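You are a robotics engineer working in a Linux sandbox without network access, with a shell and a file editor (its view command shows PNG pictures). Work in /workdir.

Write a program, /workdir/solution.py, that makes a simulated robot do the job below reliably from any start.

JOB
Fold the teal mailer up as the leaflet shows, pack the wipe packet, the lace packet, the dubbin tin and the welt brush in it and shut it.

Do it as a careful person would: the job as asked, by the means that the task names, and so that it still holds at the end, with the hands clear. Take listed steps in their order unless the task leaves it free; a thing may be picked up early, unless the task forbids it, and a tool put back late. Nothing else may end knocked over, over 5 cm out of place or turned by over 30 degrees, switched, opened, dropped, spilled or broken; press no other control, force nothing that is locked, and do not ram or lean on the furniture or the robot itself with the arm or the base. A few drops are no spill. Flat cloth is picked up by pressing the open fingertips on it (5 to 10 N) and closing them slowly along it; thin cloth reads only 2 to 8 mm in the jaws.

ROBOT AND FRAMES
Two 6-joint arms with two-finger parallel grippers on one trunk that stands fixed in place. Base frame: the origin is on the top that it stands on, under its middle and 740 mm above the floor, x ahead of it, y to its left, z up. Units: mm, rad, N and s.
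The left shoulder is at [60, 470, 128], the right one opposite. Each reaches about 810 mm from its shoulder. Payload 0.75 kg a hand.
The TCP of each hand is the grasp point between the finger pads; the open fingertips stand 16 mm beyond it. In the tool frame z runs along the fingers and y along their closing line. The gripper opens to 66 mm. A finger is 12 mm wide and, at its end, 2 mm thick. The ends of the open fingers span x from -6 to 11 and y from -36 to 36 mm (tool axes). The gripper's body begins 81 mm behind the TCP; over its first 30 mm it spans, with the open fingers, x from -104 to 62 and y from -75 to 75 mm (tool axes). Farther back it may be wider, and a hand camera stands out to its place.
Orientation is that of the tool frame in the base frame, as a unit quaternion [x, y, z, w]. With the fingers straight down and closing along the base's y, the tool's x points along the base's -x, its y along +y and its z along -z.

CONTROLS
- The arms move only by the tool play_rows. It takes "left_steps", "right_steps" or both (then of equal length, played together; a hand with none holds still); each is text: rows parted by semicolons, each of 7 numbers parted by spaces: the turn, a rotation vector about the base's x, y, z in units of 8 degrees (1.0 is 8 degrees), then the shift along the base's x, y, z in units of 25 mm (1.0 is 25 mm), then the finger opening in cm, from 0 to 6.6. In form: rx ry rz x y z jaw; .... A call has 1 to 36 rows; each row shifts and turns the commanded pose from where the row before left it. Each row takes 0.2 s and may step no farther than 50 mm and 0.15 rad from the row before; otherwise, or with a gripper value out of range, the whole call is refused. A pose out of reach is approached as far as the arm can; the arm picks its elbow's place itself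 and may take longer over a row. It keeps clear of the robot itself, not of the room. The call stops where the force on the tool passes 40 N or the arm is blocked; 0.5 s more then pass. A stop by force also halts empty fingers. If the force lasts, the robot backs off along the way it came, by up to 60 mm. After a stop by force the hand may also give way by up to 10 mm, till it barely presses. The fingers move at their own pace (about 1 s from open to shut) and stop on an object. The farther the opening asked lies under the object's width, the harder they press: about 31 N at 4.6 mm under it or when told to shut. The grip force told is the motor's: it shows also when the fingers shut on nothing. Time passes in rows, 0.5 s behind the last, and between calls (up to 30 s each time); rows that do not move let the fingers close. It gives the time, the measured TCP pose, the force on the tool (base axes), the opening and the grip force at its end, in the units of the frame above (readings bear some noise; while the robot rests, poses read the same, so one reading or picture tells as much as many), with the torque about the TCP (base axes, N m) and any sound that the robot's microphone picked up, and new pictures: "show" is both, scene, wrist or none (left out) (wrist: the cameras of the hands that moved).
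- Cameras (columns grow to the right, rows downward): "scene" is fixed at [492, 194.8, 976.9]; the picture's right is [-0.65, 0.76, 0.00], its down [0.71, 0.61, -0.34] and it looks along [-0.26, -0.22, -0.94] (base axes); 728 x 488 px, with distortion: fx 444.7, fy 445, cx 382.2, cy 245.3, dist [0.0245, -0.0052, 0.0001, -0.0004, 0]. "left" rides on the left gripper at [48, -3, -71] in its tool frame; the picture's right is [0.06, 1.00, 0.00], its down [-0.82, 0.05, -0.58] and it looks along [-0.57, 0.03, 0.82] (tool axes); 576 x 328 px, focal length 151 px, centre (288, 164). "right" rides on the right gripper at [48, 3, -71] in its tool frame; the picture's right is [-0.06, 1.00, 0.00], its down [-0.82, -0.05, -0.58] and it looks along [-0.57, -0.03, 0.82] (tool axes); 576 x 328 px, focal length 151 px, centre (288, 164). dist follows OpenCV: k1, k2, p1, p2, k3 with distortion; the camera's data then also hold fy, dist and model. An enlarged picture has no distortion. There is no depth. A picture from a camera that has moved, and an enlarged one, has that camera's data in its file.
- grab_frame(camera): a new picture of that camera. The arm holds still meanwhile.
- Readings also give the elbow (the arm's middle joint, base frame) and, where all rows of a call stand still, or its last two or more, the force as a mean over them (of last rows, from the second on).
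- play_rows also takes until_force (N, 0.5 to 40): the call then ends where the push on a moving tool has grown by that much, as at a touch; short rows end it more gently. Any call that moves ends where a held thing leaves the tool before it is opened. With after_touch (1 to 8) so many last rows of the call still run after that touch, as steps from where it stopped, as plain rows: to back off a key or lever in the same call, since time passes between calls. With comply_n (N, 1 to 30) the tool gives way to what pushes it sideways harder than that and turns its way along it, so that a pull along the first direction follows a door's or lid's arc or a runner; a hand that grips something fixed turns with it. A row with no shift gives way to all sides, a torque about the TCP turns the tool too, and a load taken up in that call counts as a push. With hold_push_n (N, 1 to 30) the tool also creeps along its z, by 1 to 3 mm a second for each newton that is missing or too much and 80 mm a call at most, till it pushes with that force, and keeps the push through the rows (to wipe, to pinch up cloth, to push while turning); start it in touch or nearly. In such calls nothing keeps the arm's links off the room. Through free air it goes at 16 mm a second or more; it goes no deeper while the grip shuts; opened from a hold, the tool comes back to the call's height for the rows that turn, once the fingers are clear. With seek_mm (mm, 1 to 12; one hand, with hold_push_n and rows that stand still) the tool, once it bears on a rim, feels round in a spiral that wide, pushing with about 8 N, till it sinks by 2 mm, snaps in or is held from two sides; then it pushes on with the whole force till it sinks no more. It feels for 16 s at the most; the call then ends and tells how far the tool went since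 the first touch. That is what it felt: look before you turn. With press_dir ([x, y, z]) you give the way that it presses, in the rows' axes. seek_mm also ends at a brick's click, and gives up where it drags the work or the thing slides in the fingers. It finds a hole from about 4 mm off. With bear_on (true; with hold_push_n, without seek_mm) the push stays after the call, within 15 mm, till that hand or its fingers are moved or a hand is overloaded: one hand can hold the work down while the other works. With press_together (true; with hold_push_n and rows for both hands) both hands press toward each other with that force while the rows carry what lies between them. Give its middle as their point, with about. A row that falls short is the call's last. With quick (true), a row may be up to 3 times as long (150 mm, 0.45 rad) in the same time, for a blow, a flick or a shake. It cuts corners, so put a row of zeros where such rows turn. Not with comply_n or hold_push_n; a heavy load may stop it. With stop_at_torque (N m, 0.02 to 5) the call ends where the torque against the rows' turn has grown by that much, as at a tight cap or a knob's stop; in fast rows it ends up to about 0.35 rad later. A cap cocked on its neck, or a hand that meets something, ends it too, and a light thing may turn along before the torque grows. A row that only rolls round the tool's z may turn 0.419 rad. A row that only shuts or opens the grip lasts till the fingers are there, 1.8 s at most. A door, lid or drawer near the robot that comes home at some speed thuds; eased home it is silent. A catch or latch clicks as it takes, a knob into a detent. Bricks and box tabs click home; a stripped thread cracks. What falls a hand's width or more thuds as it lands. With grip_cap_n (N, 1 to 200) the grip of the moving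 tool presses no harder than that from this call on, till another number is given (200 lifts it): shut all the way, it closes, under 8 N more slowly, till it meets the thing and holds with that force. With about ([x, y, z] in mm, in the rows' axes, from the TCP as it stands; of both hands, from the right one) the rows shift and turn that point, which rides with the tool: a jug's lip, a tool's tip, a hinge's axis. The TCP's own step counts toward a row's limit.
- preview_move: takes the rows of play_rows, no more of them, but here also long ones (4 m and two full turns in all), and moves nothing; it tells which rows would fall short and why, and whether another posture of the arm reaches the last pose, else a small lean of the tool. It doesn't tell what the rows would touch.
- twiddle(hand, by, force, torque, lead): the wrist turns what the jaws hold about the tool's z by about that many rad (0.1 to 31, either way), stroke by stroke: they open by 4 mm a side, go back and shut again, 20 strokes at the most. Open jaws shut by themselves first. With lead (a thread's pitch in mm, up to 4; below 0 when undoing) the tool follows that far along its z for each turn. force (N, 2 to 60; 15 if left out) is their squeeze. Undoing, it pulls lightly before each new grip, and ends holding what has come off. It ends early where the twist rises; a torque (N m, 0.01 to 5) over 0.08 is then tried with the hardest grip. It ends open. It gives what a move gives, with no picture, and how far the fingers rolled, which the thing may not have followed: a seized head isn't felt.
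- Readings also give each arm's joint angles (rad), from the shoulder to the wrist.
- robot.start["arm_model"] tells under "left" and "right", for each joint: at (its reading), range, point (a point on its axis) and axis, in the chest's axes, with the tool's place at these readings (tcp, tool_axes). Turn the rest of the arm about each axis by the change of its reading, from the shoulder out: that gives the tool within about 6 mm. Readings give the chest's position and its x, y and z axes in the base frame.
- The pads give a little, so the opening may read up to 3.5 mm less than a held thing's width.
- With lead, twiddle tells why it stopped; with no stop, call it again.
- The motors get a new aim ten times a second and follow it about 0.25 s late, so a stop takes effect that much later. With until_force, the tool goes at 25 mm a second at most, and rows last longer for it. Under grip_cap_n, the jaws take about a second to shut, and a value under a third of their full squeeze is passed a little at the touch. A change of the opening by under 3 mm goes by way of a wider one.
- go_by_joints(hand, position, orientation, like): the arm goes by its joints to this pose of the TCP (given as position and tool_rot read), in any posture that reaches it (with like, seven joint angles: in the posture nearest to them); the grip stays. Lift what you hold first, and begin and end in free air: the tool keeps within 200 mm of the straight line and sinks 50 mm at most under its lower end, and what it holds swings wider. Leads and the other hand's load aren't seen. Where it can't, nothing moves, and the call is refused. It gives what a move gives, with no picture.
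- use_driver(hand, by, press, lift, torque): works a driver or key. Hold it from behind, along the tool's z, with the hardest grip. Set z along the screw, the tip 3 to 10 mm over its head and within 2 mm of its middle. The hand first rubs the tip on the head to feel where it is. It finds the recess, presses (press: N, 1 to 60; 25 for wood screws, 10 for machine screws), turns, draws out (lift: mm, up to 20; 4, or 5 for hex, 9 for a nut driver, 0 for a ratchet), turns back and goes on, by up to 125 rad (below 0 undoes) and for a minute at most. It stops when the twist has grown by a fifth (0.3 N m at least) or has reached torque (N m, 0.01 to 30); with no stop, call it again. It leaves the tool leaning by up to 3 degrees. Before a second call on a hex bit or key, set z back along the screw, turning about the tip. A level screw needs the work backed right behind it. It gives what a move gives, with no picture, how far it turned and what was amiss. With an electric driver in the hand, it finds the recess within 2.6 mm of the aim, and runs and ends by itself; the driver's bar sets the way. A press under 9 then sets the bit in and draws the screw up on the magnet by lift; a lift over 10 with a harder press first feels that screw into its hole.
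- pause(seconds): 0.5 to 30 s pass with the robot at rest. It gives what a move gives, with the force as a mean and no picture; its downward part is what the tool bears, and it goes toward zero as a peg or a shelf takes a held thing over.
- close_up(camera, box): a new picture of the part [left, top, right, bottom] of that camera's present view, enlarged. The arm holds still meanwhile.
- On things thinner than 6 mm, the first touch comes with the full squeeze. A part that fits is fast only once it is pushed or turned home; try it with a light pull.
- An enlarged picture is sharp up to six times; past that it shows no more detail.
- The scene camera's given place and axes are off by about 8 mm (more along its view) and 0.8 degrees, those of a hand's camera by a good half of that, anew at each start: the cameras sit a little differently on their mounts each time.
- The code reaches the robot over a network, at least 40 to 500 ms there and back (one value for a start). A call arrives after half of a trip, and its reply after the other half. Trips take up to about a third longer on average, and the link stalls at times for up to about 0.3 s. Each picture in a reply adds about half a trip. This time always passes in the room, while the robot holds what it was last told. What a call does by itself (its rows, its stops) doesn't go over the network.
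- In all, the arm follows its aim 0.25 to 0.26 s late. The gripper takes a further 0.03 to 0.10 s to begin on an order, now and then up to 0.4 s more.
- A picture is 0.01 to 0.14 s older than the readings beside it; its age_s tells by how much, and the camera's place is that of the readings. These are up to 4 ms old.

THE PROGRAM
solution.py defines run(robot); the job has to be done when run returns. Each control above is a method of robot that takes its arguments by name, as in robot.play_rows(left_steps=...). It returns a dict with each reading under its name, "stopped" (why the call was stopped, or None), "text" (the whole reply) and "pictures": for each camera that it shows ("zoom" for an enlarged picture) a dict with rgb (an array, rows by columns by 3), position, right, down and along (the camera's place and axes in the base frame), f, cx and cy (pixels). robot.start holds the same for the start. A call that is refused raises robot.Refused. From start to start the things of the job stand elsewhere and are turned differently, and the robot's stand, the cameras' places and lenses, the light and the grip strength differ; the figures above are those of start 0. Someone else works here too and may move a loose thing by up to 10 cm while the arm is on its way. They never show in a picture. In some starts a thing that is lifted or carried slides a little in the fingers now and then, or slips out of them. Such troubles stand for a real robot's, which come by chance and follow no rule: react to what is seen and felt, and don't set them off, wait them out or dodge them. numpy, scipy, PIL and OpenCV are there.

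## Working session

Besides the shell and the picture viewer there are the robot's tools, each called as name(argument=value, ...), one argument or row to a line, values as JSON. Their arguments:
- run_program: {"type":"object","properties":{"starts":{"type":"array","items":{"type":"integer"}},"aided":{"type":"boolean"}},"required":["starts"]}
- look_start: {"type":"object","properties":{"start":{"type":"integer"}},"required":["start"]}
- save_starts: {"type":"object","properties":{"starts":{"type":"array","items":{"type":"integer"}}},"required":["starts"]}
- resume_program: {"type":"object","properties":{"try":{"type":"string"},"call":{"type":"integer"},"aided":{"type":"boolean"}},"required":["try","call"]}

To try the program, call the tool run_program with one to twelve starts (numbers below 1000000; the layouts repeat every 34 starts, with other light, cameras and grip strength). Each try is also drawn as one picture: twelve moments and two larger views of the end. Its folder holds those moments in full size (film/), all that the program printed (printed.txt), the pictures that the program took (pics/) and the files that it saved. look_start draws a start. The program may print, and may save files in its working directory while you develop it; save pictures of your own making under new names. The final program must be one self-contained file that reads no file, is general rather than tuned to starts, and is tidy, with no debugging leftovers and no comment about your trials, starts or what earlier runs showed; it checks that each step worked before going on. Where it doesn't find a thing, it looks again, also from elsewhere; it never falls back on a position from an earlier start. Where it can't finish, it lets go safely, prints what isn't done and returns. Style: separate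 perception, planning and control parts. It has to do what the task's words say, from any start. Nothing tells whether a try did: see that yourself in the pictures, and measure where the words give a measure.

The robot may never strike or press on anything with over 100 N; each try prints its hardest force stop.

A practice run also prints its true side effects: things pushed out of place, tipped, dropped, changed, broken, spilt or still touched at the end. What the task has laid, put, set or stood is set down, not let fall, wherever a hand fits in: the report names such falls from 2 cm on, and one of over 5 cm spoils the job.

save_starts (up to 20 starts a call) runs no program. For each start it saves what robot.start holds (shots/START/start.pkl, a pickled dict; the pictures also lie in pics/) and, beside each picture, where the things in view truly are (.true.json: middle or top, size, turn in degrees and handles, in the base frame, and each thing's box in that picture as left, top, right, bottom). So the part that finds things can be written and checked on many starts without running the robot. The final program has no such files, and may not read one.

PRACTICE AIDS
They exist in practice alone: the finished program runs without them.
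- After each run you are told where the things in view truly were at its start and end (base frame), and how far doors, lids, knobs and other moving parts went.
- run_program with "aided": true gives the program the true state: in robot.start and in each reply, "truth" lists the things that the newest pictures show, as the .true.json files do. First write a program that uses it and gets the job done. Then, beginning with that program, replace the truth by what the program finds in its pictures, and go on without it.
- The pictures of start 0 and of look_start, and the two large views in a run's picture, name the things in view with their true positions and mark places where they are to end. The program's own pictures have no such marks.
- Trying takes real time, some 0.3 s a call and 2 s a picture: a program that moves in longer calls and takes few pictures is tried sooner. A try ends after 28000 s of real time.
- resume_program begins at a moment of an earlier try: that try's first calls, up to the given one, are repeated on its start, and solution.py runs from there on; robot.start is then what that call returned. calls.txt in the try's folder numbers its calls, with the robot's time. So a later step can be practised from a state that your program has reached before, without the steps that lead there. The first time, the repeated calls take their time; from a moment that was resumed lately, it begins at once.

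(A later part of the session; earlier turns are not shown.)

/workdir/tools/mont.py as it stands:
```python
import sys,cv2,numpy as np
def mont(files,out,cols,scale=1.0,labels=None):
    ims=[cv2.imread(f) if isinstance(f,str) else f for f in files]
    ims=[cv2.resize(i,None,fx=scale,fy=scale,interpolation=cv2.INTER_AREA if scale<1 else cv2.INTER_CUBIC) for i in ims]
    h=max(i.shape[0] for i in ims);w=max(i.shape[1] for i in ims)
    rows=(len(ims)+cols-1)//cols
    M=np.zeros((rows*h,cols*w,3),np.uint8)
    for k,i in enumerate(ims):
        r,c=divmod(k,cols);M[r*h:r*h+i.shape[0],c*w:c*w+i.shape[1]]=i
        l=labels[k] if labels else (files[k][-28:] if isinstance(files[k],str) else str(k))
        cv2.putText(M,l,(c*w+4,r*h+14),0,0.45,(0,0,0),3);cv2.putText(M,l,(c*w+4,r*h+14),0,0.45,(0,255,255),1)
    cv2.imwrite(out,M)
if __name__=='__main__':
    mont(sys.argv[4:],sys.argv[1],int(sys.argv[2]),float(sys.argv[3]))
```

resume_program(
  try="049_start23",
  call=272,
  aided=true,
)

```text
start 23: the program ran to its end; ended at 664 s after 30 calls; force stops 0; side effects: none; picture: runs/051_start23/film.png
truly, at the start (base frame, mm): teal mailer middle [228.0, 7.0, 2.0], turned 88.0 degrees; wipe packet middle [173.0, 325.0, 9.0], turned 32.0 degrees; teal mailer inside top [224.0, 7.0, 3.0], turned 88.0 degrees; lace packet middle [69.0, 249.0, 9.0], turned -11.0 degrees; dubbin tin middle [171.0, -372.0, 9.0], turned -29.0 degrees; welt brush middle [247.0, -301.0, 10.0], turned 85.0 degrees; teal mailer left front ear middle [313.0, -117.0, 2.0], turned to -0.0 degrees (shut 90.0, open 0.0); teal mailer right front ear middle [320.0, 125.0, 2.0], turned to -0.0 degrees (shut 90.0, open 0.0); teal mailer left inner wall middle [222.0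, -190.0, 2.0], turned to 0.0 degrees (shut 90.0, open 0.0); teal mailer front wall middle [317.0, 4.0, 2.0], turned to 0.0 degrees (shut 90.0, open 0.0); teal mailer left wall top middle [223.0, -156.0, 2.0], turned to 0.0 degrees (shut 90.0, open 0.0); teal mailer left outer wall middle [224.0, -122.0, 2.0], turned to -0.0 degrees (shut 90.0, open 0.0); teal mailer right outer wall middle [232.0, 135.0, 2.0], turned to -0.0 degrees (shut 90.0, open 0.0); teal mailer right wall top middle [233.0, 169.0, 2.0], turned to 0.0 degrees (shut 90.0, open 0.0); teal mailer right inner wall middle [234.0, 203.0, 2.0], turned to 0.0 degrees (shut 90.0, open 0.0); teal mailer right back ear middle [143.0, 130.0, 2.0], turned to 0.0 degrees (shut 90.0, open 0.0)
truly, at the end (base frame, mm): teal mailer middle [160.0, 1.0, 2.0], turned 91.0 degrees; wipe packet middle [173.0, 325.0, 9.0], turned 32.0 degrees; teal mailer inside top [156.0, 1.0, 3.0], turned 91.0 degrees; lace packet middle [69.0, 249.0, 9.0], turned -11.0 degrees; welt brush middle [247.0, -301.0, 10.0], turned 85.0 degrees; teal mailer left wall top middle [161.0, -95.0, 63.0], turned to 80.0 degrees (shut 90.0, open 0.0); teal mailer right wall top middle [159.0, 96.0, 63.0], turned to 81.6 degrees (shut 90.0, open 0.0); teal mailer right lid wing middle [88.0, 109.0, 120.0], turned to 0.3 degrees (shut 90.0, open 0.0); teal mailer left lid wing middle [91.0, -110.0, 120.0], turned to 0.5 degrees (shut 90.0, open 0.0); teal mailer tuck flap middle [105.0, 0.0, 193.0], turned to 56.3 degrees (shut 90.0, open 0.0); teal mailer left front ear middle [196.0, -94.0, 32.0], turned to 89.5 degrees (shut 90.0, open 0.0); teal mailer right front ear middle [194.0, 96.0, 32.0], turned to 89.5 degrees (shut 90.0, open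 0.0); teal mailer left inner wall middle [161.0, -91.0, 34.0], turned to 99.2 degrees (shut 90.0, open 0.0); teal mailer right inner wall middle [159.0, 92.0, 34.0], turned to 97.7 degrees (shut 90.0, open 0.0); teal mailer left outer wall middle [161.0, -98.0, 32.0], turned to 89.6 degrees (shut 90.0, open 0.0); teal mailer right outer wall middle [159.0, 99.0, 32.0], turned to 89.6 degrees (shut 90.0, open 0.0)
truly, parts that move: teal mailer left front ear turns from 90 (shut) to 0 (open) degrees: -0 at the start, -0 to 89.5 on the way, 89.5 at the end; teal mailer right front ear turns from 90 (shut) to 0 (open) degrees: -0 at the start, -0 to 89.5 on the way, 89.5 at the end; teal mailer left inner wall turns from 90 (shut) to 0 (open) degrees: 0 at the start, 0 to 99.2 on the way, 99.2 at the end; teal mailer front wall turns from 90 (shut) to 0 (open) degrees: 0 at the start, 0 to 0 on the way, 0 at the end; teal mailer left wall top turns from 90 (shut) to 0 (open) degrees: 0 at the start, 0 to 80 on the way, 80 at the end; teal mailer left outer wall turns from 90 (shut) to 0 (open) degrees: -0 at the start, -0 to 89.6 on the way, 89.6 at the end; teal mailer right outer wall turns from 90 (shut) to 0 (open) degrees: -0 at the start, -0 to 89.6 on the way, 89.6 at the end; teal mailer right wall top turns from 90 (shut) to 0 (open) degrees: 0 at the start, 0 to 81.6 on the way, 81.6 at the end
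```

```bash
cd /workdir && ./lg | cut -c1-110; d=$(ls -d runs/* | tail -1); python3 tools/mont.py view/m.png 2 1 $(ls $d/pics/*zoom.png | tail -2)
```

```text
runs/051_start23
0 72 #6 l(-46 96 143) e(0 -0 0) F(-2 3 -2) w3 r(-47 -97 143) e(-1 -1 1) F(-3 -4 -2) w2 | (160 1 2) 91 0 fear+=
0 78 #7 l(-46 94 143) e(-0 0 1) F(-2 4 -2) w3 r(-45 -94 142) e(-0 -1 0) F(-3 -3 -1) w2 | (160 1 2) 91 0 outer-
0 84 #8 l(-44 91 143) e(1 1 1) F(-2 3 -2) w3 r(-45 -91 143) e(-0 -1 1) F(-2 -4 -2) w2 | (160 1 2) 91 0 
0 88 #9 l(-45 89 144) e(-0 1 2) F(-1 3 -1) w3 r(-44 -88 143) e(1 0 1) F(-1 -4 -2) w2 | (160 1 2) 91 0 
0 91 #10 l(-45 88 143) e(0 1 1) F(-2 4 -0) w3 r(-44 -87 144) e(0 -0 1) F(-3 -4 -0) w2 | (160 1 2) 91 0 
0 94 #11 l(-45 87 143) e(-0 2 1) F(-3 4 -1) w3 r(-45 -86 144) e(-0 -0 1) F(-3 -4 -1) w2 | (160 1 2) 91 0 
0 97 #12 l(-45 85 144) e(-0 1 2) F(-3 5 -2) w3 r(-45 -84 144) e(-0 -0 2) F(-3 -4 -1) w2 | (160 1 2) 91 0 lid=1
0 100 #13 l(-45 84 144) e(0 1 2) F(-3 6 -2) w3 r(-44 -84 144) e(1 -1 2) F(-3 -4 -1) w2 | (160 1 2) 91 0 
9 72 #21 l(-47 96 142) e(-1 -0 0) F(-2 3 -2) w3 r(-47 -96 143) e(-1 0 1) F(-3 -3 -1) w2 | (160 1 2) 91 0 
9 78 #22 l(-46 94 142) e(-1 0 -0) F(-2 4 -1) w3 r(-46 -94 143) e(-1 -0 0) F(-2 -2 -2) w2 | (160 1 2) 91 0 
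9 84 #23 l(-46 91 142) e(-1 0 0) F(-3 4 -1) w3 r(-45 -90 142) e(-1 1 0) F(-2 -3 -0) w2 | (160 1 2) 91 0 
9 88 #24 l(-45 88 142) e(-1 -0 -0) F(-2 3 -1) w3 r(-45 -88 143) e(-1 1 0) F(-3 -5 -0) w2 | (160 1 2) 91 0 
9 91 #25 l(-45 87 142) e(-1 -0 -0) F(-2 4 -2) w3 r(-46 -87 142) e(-1 0 -0) F(-3 -4 -2) w2 | (160 1 2) 91 0 
9 94 #26 l(-46 84 143) e(-1 -1 1) F(-2 4 -2) w3 r(-46 -85 143) e(-1 1 1) F(-3 -5 -2) w2 | (160 1 2) 91 0 
9 97 #27 l(-46 83 143) e(-1 -1 1) F(-3 4 -2) w3 r(-46 -83 143) e(-1 1 1) F(-3 -4 -2) w2 | (160 1 2) 91 0 
9 100 #28 l(-46 82 143) e(-1 -1 1) F(-2 5 -2) w3 r(-46 -82 143) e(-1 0 1) F(-3 -5 -1) w2 | (160 1 2) 91 0 
```

```bash
cd /workdir && ls && cat mk lg
```

```text
build.py
ctl.py
dev.py
e.py
kin.py
lg
lib0.py
mk
model.py
pics
runs
shots
solution.py
start0
steps.py
tools
view
#!/bin/sh
cd /workdir && python3 build.py kin.py model.py ctl.py steps.py dev.py e.py && [ -n "$1" ] && python3 tools/dry.py $1
#!/bin/sh
cd /workdir; d=$(ls -d runs/* | tail -1); echo $d; cat $d/log.txt
```

```bash
cd /workdir && cat steps.py
```

```text
HAND_AT={1:'left',-1:'right'}
UP=np.array([0,0,1.]);ROLL=1
def sind(a): return np.sin(np.radians(a))
def cosd(a): return np.cos(np.radians(a))
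def face(name,angles,X,Y):
    """a point on a panel's printed outside, and the normal that points away from it"""
    F=fold(angles)[name];return put(F,np.array([X,Y,0.])),-F[:3,2]
def slant(heading,dip):
    """tool z and y for fingers that point `dip` below the level; heading 0 is inward from the side, 90 from the front"""
    u=np.array([-sind(heading),-cosd(heading),0]);return u*cosd(dip)-UP*sind(dip),-u*sind(dip)-UP*cosd(dip)
class Job:
    def __init__(s,rig,M): s.rig=rig;s.M=M
    def at(s,side,tip,z,y,jaw=0,finger=0,push=(0,0,0),close=None,**kw):
        """a Way in the mailer's frame, written for the left hand and mirrored for the right; finger +-1 puts that fingertip at tip"""
        m=np.diag([1.,side,1,1]);off=finger*(jaw/2+1);T=s.M@m@tool(tip,z,y,off)@m
        return Way(T,jaw if close is None else close,push=np.r_[s.M[:3,:3]@m[:3,:3]@np.asarray(push,float),off*side],**kw)
    def go(s,sides,ways,settle=False,**kw):
        sides=np.atleast_1d(sides).tolist();ok=s.rig.move(**{HAND_AT[k]:ways(k) if callable(ways) else ways for k in sides},**kw)
        if settle: s.rig.settle(*[HAND_AT[k] for k in sides])
        return ok
    def up(s,side,dz=60,dX=0,dY=0,**kw):
        T=s.rig.arm[HAND_AT[side]].goal.copy();T[:3,3]+=s.M[:3,:3]@[dX,dY*side,dz];return Way(T,**kw)
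    def away(s,k,X=20,Y=190,h=110):
        s.go(k,lambda k:[s.up(k,max(5,h-put(s.rig.arm[HAND_AT[k]].goal,UP*TIP)[2])),s.at(k,(X,Y,h),-UP,(0,1,0),66,swing=True)])
    def pin(s,k,X,Y,lean=(0,-.35),y=(-1,0,0),force=20,jaw=50):
        W=lambda h,**kw:s.at(k,(X,Y,h),[*lean,-1],y,jaw,**kw)
        s.go(k,[W(100,swing=True),W(15),W(5,speed=25),W(5,push=(0,0,-force),rows=3)],hold=1)
    def nip_way(s,k,hinge,out,R,a,dz=0,f=0,shut=False,lean=0,low=0.7,**kw):
        out=np.array([*out,0.]);jaw=min(66,R+7);tilt=np.degrees((3-low)/jaw);w=jaw-(3+a/20 if a else 0)
        e=out*cosd(a-tilt)+UP*sind(a-tilt);n=out*sind(a-tilt)-UP*cosd(a-tilt)
        return s.at(k,np.r_[hinge,3+dz+lean*6]+out*(R+2.5-jaw+(jaw-w)/2),n-[0,lean,0],e,w,-1,push=-UP*f,close=R-8 if shut else 66 if a else jaw,**kw)
    def nip_down(s,ks,W,press):
        s.go(ks,lambda k:[W(k,0,90,swing=True),W(k,0,12),W(k,0,5,speed=25)],settle=True)
        s.go(ks,lambda k:[W(k,0,0,speed=15),W(k,0,f=press,rows=2)])
    def nip_off(s,ks,W,a):
        s.go(ks,lambda k:[W(k,a(k),1,shut=True,rows=2),W(k,a(k),3),W(k,a(k),4)],hold=2,grip_cap_n=200)
        s.go(ks,lambda k:[W(k,a(k),12),W(k,a(k)/2,70)])
    def nip(s,k,hinge,out,R,angle,press=18):
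        W=lambda k,*a,**kw:s.nip_way(k,hinge,out,R,*a,**kw)
        s.nip_down(k,W,press)
        s.go(k,[W(k,0,f=press,shut=True)],hold=2,grip_cap_n=9)
        s.go(k,[W(k,a,f=press+2,shut=True) for a in np.linspace(0,angle,5)[1:]],turn=0.4);tell(s.rig,s.M,'rolled',[HAND_AT[k]])
        s.nip_off(k,W,lambda k:angle)
    def nip_front(s,angle=50,press=19):
        W=lambda k,*a,**kw:s.nip_way(k,(59,82),(1,0),60.7,*a,lean=.33,low=0,**kw);lag={1:6,-1:9}
        s.nip_down([1,-1],W,press)
        s.go(-1,W(-1,0,f=press,shut=True),hold=2,grip_cap_n=10)
        s.go(-1,W(-1,6,f=press+5,shut=True),turn=0.3);tell(s.rig,s.M,'6')
        s.go(1,W(1,0,f=press,shut=True),hold=2,grip_cap_n=10)
        s.go([1,-1],lambda k:W(k,9-(k>0)*6,f=press+5,shut=True),turn=0.3);tell(s.rig,s.M,'9')
        s.go(-1,[W(-1,9,f=press,rows=0)],hold=2);s.go(-1,[W(-1,0,f=press-4)],turn=0.4);tell(s.rig,s.M,'back')
        s.go(-1,W(-1,0,f=press,shut=True),hold=2);tell(s.rig,s.M,'again')
        s.go([1,-1],lambda k:[W(k,a-lag[k],f=press+5,shut=True) for a in np.linspace(9,angle,6)[1:]],turn=0.3);tell(s.rig,s.M,'rolled')
        s.nip_off([1,-1],W,lambda k:angle-lag[k])
    def front(s):
        def S(X,h,Y=60,dip=28,f=(0,0,0),jaw=66,**k): return s.at(1,(X,Y,h),*slant(55,dip),jaw,1,push=f,**k)
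        def A(a,r=54,f=0,**k): return S(59+r*cosd(a)+2.5*sind(a),1.5+r*sind(a)-2.5*cosd(a),f=(-f*sind(a),0,f*cosd(a)),**k)
        def B(a,r=46,f=0,**k): return A(a,r,f,Y=45,dip=np.interp(a,[60,160],[42,48]),jaw=22,**k)
        s.pin(-1,-20,22,(.35,-.2),(0,1,0),14)
        s.go(1,[B(40,110,swing=True),B(8,70)],settle=True);s.go(1,B(9,50,speed=30));tell(s.rig,s.M,'under')
        s.go(1,[B(a,np.interp(a,[20,50],[50,46]),np.interp(a,[20,60,135,150],[3.5,3.5,3.5,6])) for a in np.linspace(20,168,16)],speed=40);tell(s.rig,s.M,'168')
        s.go(1,[B(172,46,14,rows=2)],speed=40,hold=2);tell(s.rig,s.M,'press')
        s.go(1,[B(a,r,f) for a,r,f in ((165,46,3),(140,46,2),(115,50,1),(98,58,0),(90,75,0),(85,95,0))],speed=60)
    def back_wall(s,k):
        def W(a,lean,jaw=0,f=0,s_=40,**kw):
            F=fold({'back':a,'back ear+':93})['back ear+'];p=put(F,np.array([-59-32,95+s_,1.5]));n=fold({'back':a})['back'][:3,2]
            t=np.cross([0,1,0],p-[-59,p[1],1.5]);return s.at(k,p,(sind(lean),0,-cosd(lean)),(0,1,0),jaw,push=unit(t)*f,**kw)
        s.go(k,[W(0,50,30,s_=100,swing=True),W(0,55,30)],settle=True);s.go(k,W(0,55),hold=2,grip_cap_n=20);tell(s.rig,s.M,'ear held')
        for a0,a1 in ((0,30),(30,62),(62,75)):
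            s.go(k,[W(a,55-a*.93,f=np.interp(a,[0,12,60],[0,6,4.5])) for a in np.linspace(a0,a1,5)[1:]],speed=40);tell(s.rig,s.M,f'back {a1}')
            if a1==62: s.go(-k,[s.up(-k,6,rows=2),s.up(-k,40,15,15),s.up(-k,125,25,45)]);s.away(-k,X=20,Y=260,h=160);tell(s.rig,s.M,f'pin off')
    def back_more(s,k,by):
        a=s.rig.arm[HAND_AT[k]];H=s.M@pose([-59,0,1.5],np.eye(3));T=a.true()
        G=H@pose([0,0,0],ry(np.radians(by)))@inv(H)@T;G[2,3]=a.goal[2,3]+G[2,3]-T[2,3]
        s.go(k,Way(G,push=np.r_[s.M[:3,:3]@[1,0,-6],0]),speed=30)
    def hold_front(s,k):
        def H(r,jaw,a=86,**kw): return s.at(k,(59+r*cosd(a),45,1.5+r*sind(a)),(-cosd(a),-.3,-sind(a)),(-1,0,0),jaw,**kw)
        s.go(k,[H(95,40,swing=True),H(40,40)]);s.go(k,[H(40,0)],hold=1);s.go(k,[H(40,0,push=(0,0,-12),rows=2)])
    def front_way(s,k,r,jaw,a=86,dz=0,**kw): return s.at(k,(59+r*cosd(a),22+(r-42)*.35,1.5+r*sind(a)+dz),(-cosd(a),-.35,-sind(a)),(-1,0,0),jaw,**kw)
    def take_front(s,k):
        s.go(k,[s.front_way(k,95,40,swing=True),s.front_way(k,42,40)],settle=True);s.go(k,[s.front_way(k,42,0)],hold=2)
    def leave_front(s,k): s.go(k,s.front_way(k,42,30),hold=3);s.go(k,s.up(k,50))
    def carry(s,k,M):
        s.take_front(k);s.M=M;s.go(k,s.front_way(k,42,0),speed=70,settle=True);s.leave_front(k)
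    def let_go(s,k,jaw=40):
        s.go(k,[Way(rows=2),Way(jaw=jaw)],hold=3);s.go(k,s.up(k,60))
    def front_ear(s,k):
        def W(e,f=0,dz=0,**kw):
            p,n=face('front ear+',{'front':86,'front ear+':e},59+38,95+44)
            return s.at(k,p+n*6+UP*dz,-UP-n*.2,(-1,0,0),push=-n*f,**kw)
        s.go(k,[W(-65,dz=60,swing=True),W(-65)]+[W(a,f=1.2,speed=60) for a in np.linspace(-45,178,12)]+[W(178,f=3.5,rows=2)],hold=2);tell(s.rig,s.M,'ear')
        s.go(k,[W(a,f=1.2*max(0,a-90)/90) for a in np.linspace(170,80,7)]+[W(80,dz=60)],speed=80)
    def back_ear(s,k):
        def W(e,f=0,R=44,**kw):
            p,n=face('back ear+',{'back ear+':e},-86,95+R)
            return s.at(k,p+n*2,*slant(25,np.interp(e,[60,160],[45,75])),22,1,push=-n*f,**kw)
        s.go(k,[W(45,R=110,swing=True),W(9,R=66)],settle=True);s.go(k,W(11,R=46,speed=30));tell(s.rig,s.M,'under')
        s.go(k,[W(e,1.5,R=np.interp(e,[20,60],[46,42])) for e in np.linspace(18,172,12)]+[W(172,10,42,rows=2)],speed=60,hold=1);tell(s.rig,s.M,'over')
        s.go(k,[W(e,f,R) for e,f,R in ((168,1,42),(145,.5,44),(120,0,52),(105,0,66),(100,0,100))],speed=80)
    def side_way(s,k,o,t,i,f=0,R=45,dip=45,head=20,jaw=0,finger=1,X=5,**kw):
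        p,n=face('inner+',{'outer+':o,'top+':t,'inner+':i},X,166.1+R)
        return s.at(k,p+n*2,*slant(head,dip),jaw,finger,push=-n*f,**kw)
    def wall_way(s,k,jaw,Z=30,X=10,**kw): return s.at(k,(X,95.2,Z),(0,0,-1),(0,1,0),jaw,**kw)
    def take_wall(s,k):
        s.go(k,[s.wall_way(k,36,100,swing=True),s.wall_way(k,36)],settle=True);s.go(k,s.wall_way(k,0),hold=2,grip_cap_n=200)
    def side(s,k,lift,lower):
        def W(o,t,i,R,f=0,dip=44,head=12,**kw):
            p,n=face('inner+',{'outer+':o,'top+':t,'inner+':i},12,166.1+R);z,y=slant(head,dip)
            return s.at(k,p+n*4,z,np.cross(z,y)*ROLL,0,push=-n*f,**kw)
        lift();tell(s.rig,s.M,'lifted',[HAND_AT[-k]])
        s.go(k,[W(35,0,0,110,swing=True),W(7,0,0,71)],settle=True);s.go(k,W(8,0,0,48,speed=40));tell(s.rig,s.M,'under',[HAND_AT[k]])
        lower();tell(s.rig,s.M,'pinned')
        for P in ([(15,2,2,48,1.5,41),(28,3,3,47,1.5,35),(42,3,3,44,1.5,29),(56,4,4,38,1.5,25),(70,4,4,28,1.5,22),(82,4,4,26,1.5,22),(88,6,4,26,3,24)],[(89,15,9,26,4.5,30),(89,30,10,26,4.5,38),(89,45,10,26,4.5,46)],[(89,60,10,26,4.5,54),(89,75,10,26,4.5,62),(89,90,10,26,4.5,68)]):
            s.go(k,[W(*p) for p in P],speed=50);tell(s.rig,s.M,'roll',[HAND_AT[k]])
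        s.go(k,[W(o,t,i,R,0,d) for o,t,i,R,d in ((86,84,10,28,68),(78,75,10,32,65),(62,60,6,40,55),(52,52,4,55,50),(42,42,2,90,50))],speed=60);tell(s.rig,s.M,'rest',[HAND_AT[k]])
    def second_side(s,k):
        def lift():
            w=s.wall_way(-k,0);H=s.M@pose([0,-k*100,0],np.eye(3));w.pose=H@pose([0,0,2],rx(k*.08))@inv(H)@w.pose;s.go(-k,w,speed=40,settle=True)
        s.side(k,lift,lambda:s.go(-k,[s.wall_way(-k,0),s.wall_way(-k,0,push=(0,0,-12),rows=2)],speed=40))
    def straddle(s,k,X=10,R=44):
        def P(o,t,i): p,n=face('inner+',{'outer+':o,'top+':t,'inner+':i},X,166.1+R);return p+n*1.2,n
        def A(o,t,i,dip,f=0,**kw): p,n=P(o,t,i);return s.at(k,p,*slant(0,dip),66,-1,push=-n*f,**kw)
        def I(t,i,f=0,**kw):
            p,n=P(89,t,i);w=101.7-p[1];drop=min(np.sqrt(max(68**2-w*w,0)),max(1,p[2]-38))
            return s.at(k,p,*slant(0,np.degrees(np.arctan2(w,drop))),np.hypot(w,drop)-2,-1,push=(0,0,-f),**kw)
        a=s.rig.arm[HAND_AT[k]];T=lambda m:tell(s.rig,s.M,m+f' g{a.grip}',[HAND_AT[k]])
        s.go(k,[A(15,45,5,38,swing=True),A(30,45,5,31)],settle=True);T('ready')
        s.go(k,[A(o,47,4,d,f) for o,d,f in ((45,27,.5),(60,27,1),(75,29,1.5),(88,35,2))],speed=50);T('up')
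        s.go(k,[I(t,i,f) for t,i,f in ((62,4,2),(76,5,3),(88,8,3.5))],speed=50);T('flat')
        s.go(k,[I(90,i,3.5,rows=2) for i in (20,32,45)],speed=50);T('45')
        s.go(k,[I(88,60,2,rows=2),I(84,76,0,rows=2)],speed=50);T('72')
        s.go(k,[I(80,88,-2,rows=2)],speed=50,grip_cap_n=200);T('88')
        for _ in range(4):
            s.go(k,s.wall_way(k,22,Z=20,X=X),hold=2,speed=40);T('eased')
            s.go(k,s.wall_way(k,0,Z=20,X=X),hold=4);T('shut')
            if a.width<10.5: break
        s.go(k,s.wall_way(k,24,Z=20,X=X),hold=2);T('open')
        s.go(k,s.wall_way(k,24,Z=80,X=X))
        P=lambda Z,**kw:s.at(k,(X,92,Z),(0,0,-1),(1,0,0),20,**kw)
        s.go(k,[P(80),P(68)],settle=True);s.go(k,[P(64,push=(0,0,-16),rows=3)],hold=3);T('press')
        s.go(k,[P(80)]);T('off')
    def seat(s,k,X=10):
        s.go(k,s.wall_way(k,0,Z=22,X=X),hold=6,grip_cap_n=7);tell(s.rig,s.M,'light',[HAND_AT[k]])
        s.go(k,s.wall_way(k,0,Z=19,X=X,push=(0,0,-14),rows=5),hold=3);tell(s.rig,s.M,'slid',[HAND_AT[k]])
        s.go(k,[s.wall_way(k,0,Z=19,X=X,rows=2),s.wall_way(k,26,Z=19,X=X)],hold=2,grip_cap_n=200);s.go(k,s.wall_way(k,26,Z=90,X=X));tell(s.rig,s.M,'seated',[HAND_AT[k]])
    def pinch(s,k,name,angles,X,Y,heading,jaw,back=0,**kw):
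        F=fold(angles)[name];z=F[:3,:3]@[cosd(heading),-sind(heading),0]
        return s.at(k,put(F,np.array([X,Y,1.5]))-z*back,z,F[:3,2],jaw,**kw)
    def tuck(s,k,A):
        def W(t,jaw=0,back=0,**kw): return s.pinch(k,'tuck',dict(A,tuck=t),-259,63,50,jaw,back,**kw)
        T=lambda m:tell(s.rig,s.M,m,[HAND_AT[k]])
        s.go(k,[W(0,40,70,swing=True),W(0,40)],settle=True);s.go(k,W(0),hold=4,grip_cap_n=200);T('held')
        for a in (40,80,120): s.go(k,[W(a-20),W(a)],turn=.5);T('tuck')
        s.go(k,[W(90),W(60)]);s.go(k,W(60,30),hold=2);s.go(k,W(60,30,60));T('off')
    def poke(s,k,name,angles,X,Y,heading,dip,f=0,off=0,push=(0,0,0),**kw):
        p,n=face(name,angles,X,Y);z,y=slant(heading,dip);return s.at(k,p+n*(2+off),z,np.cross(z,y)*ROLL,0,push=-n*f+push,**kw)
    def wings(s,A,k=-1):
        def W(k,w,lid=0,jaw=0,back=0,**kw): return s.pinch(k,'wing+',dict(A,**{'wing+':w,'lid':lid}),-120.4-77,87.6+29,32,jaw,back,**kw)
        def P(w,lid=0,f=0,**kw): return s.poke(-k,'wing+',dict(A,**{'wing+':w,'lid':lid}),-120.4-74,87.6+36,(w-95)*.55,49,f,**kw)
        T=lambda m:tell(s.rig,s.M,m);B=[1,-1];down=(0,0,-2)
        s.go(B,lambda k:[W(k,0,0,40,70,swing=True),W(k,0,0,40)],settle=True);s.go(B,lambda k:W(k,0),hold=4,grip_cap_n=200);T('held')
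        for way in (((20,20),(40,40),(60,35),(80,30),(100,25)),((80,30),(55,45),(48,65),(48,85),(48,98)),((48,75),(48,50))):
            s.go(B,lambda j:[W(j,a[j==k],push=down) for a in way],turn=.5);T('wings')
        s.go(-k,W(-k,48,0,30),hold=2);s.go(-k,W(-k,48,0,30,55))
        s.go(-k,[P(48,off=50,swing=True),P(48,off=8)],settle=True);T('ready')
        s.go(B,lambda j:[W(j,a,push=(0,0,-3)) if j==k else P(a,f=(a-48)/13) for a in (50,65,80,95)],turn=.5);T('in')
        for a in (15,30,45): s.go(B,lambda j:[W(j,95,l,push=(0,0,-7)) if j==k else P(95,l,3.5) for l in (a-7,a)],turn=.4);T('lid')
        s.go(B,lambda j:W(j,90,45,rows=2) if j==k else P(90,45,off=30));s.go(k,W(k,90,45,16),hold=3);T('open')
        s.go(k,[W(k,90,45,16,34),W(k,50,35,16,70)]);T('off')
    def tuck_in(s,A,k=-1):
        def H(lid,f=0,off=0,**kw):
            p,n=face('lid',dict(A,lid=lid),-134,30);return s.at(-k,p+UP*(2+off),(.1,-.35,-1),(0,1,0),0,push=(0,0,-f),**kw)
        def P(lid,t,f=0,down=0,**kw): return s.poke(k,'tuck',dict(A,lid=lid,tuck=t),-235-28,25,50,np.interp(lid+t,[100,150],[55,35]),f,push=(0,0,-down),**kw)
        T=lambda m:tell(s.rig,s.M,m);B=[1,-1];l,t=A['lid'],A['tuck']
        s.go(B,lambda j:[P(l,t,off=50,swing=True),P(l,t,off=8)] if j==k else [H(l,off=70,swing=True),H(l,off=8)],settle=True);T('ready')
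        s.go(-k,[H(l,speed=30),H(l,14,rows=3)],hold=1);T('pin')
        for way in ([(l,t,0,0),(l,70,2,0),(l,85,4,0)],[(l,98,6,0),(l,108,7,0)],[(l+6,108,7,2),(56,108,7,3),(64,108,7,3)],[(70,104,6,3),(76,100,6,3)]):
            s.go(B,lambda j:[P(*w) if j==k else H(w[0],14) for w in way],speed=50);T('tuck')
        s.go(k,[P(76,92),P(76,92,off=25)],speed=50);T('free')
        s.go(-k,[H(76,rows=2),H(76,off=60)]);s.away(-k,X=20,Y=240,h=160);T('pin off')
        def L(lid,f=0,off=0,**kw):
            p,n=face('lid',dict(A,lid=lid),-120.4-98,5);return s.at(k,p+UP*(1+off),(0,-.25,-1),(0,1,0),40,push=(0,0,-f),**kw)
        s.go(k,[L(72,off=40,swing=True),L(72,off=5),L(84,4,speed=40),L(96,5,speed=40),L(96,12,rows=2)],hold=2);T('pressed')
        s.go(k,[L(96,rows=2),L(90,off=60)]);T('up')
```

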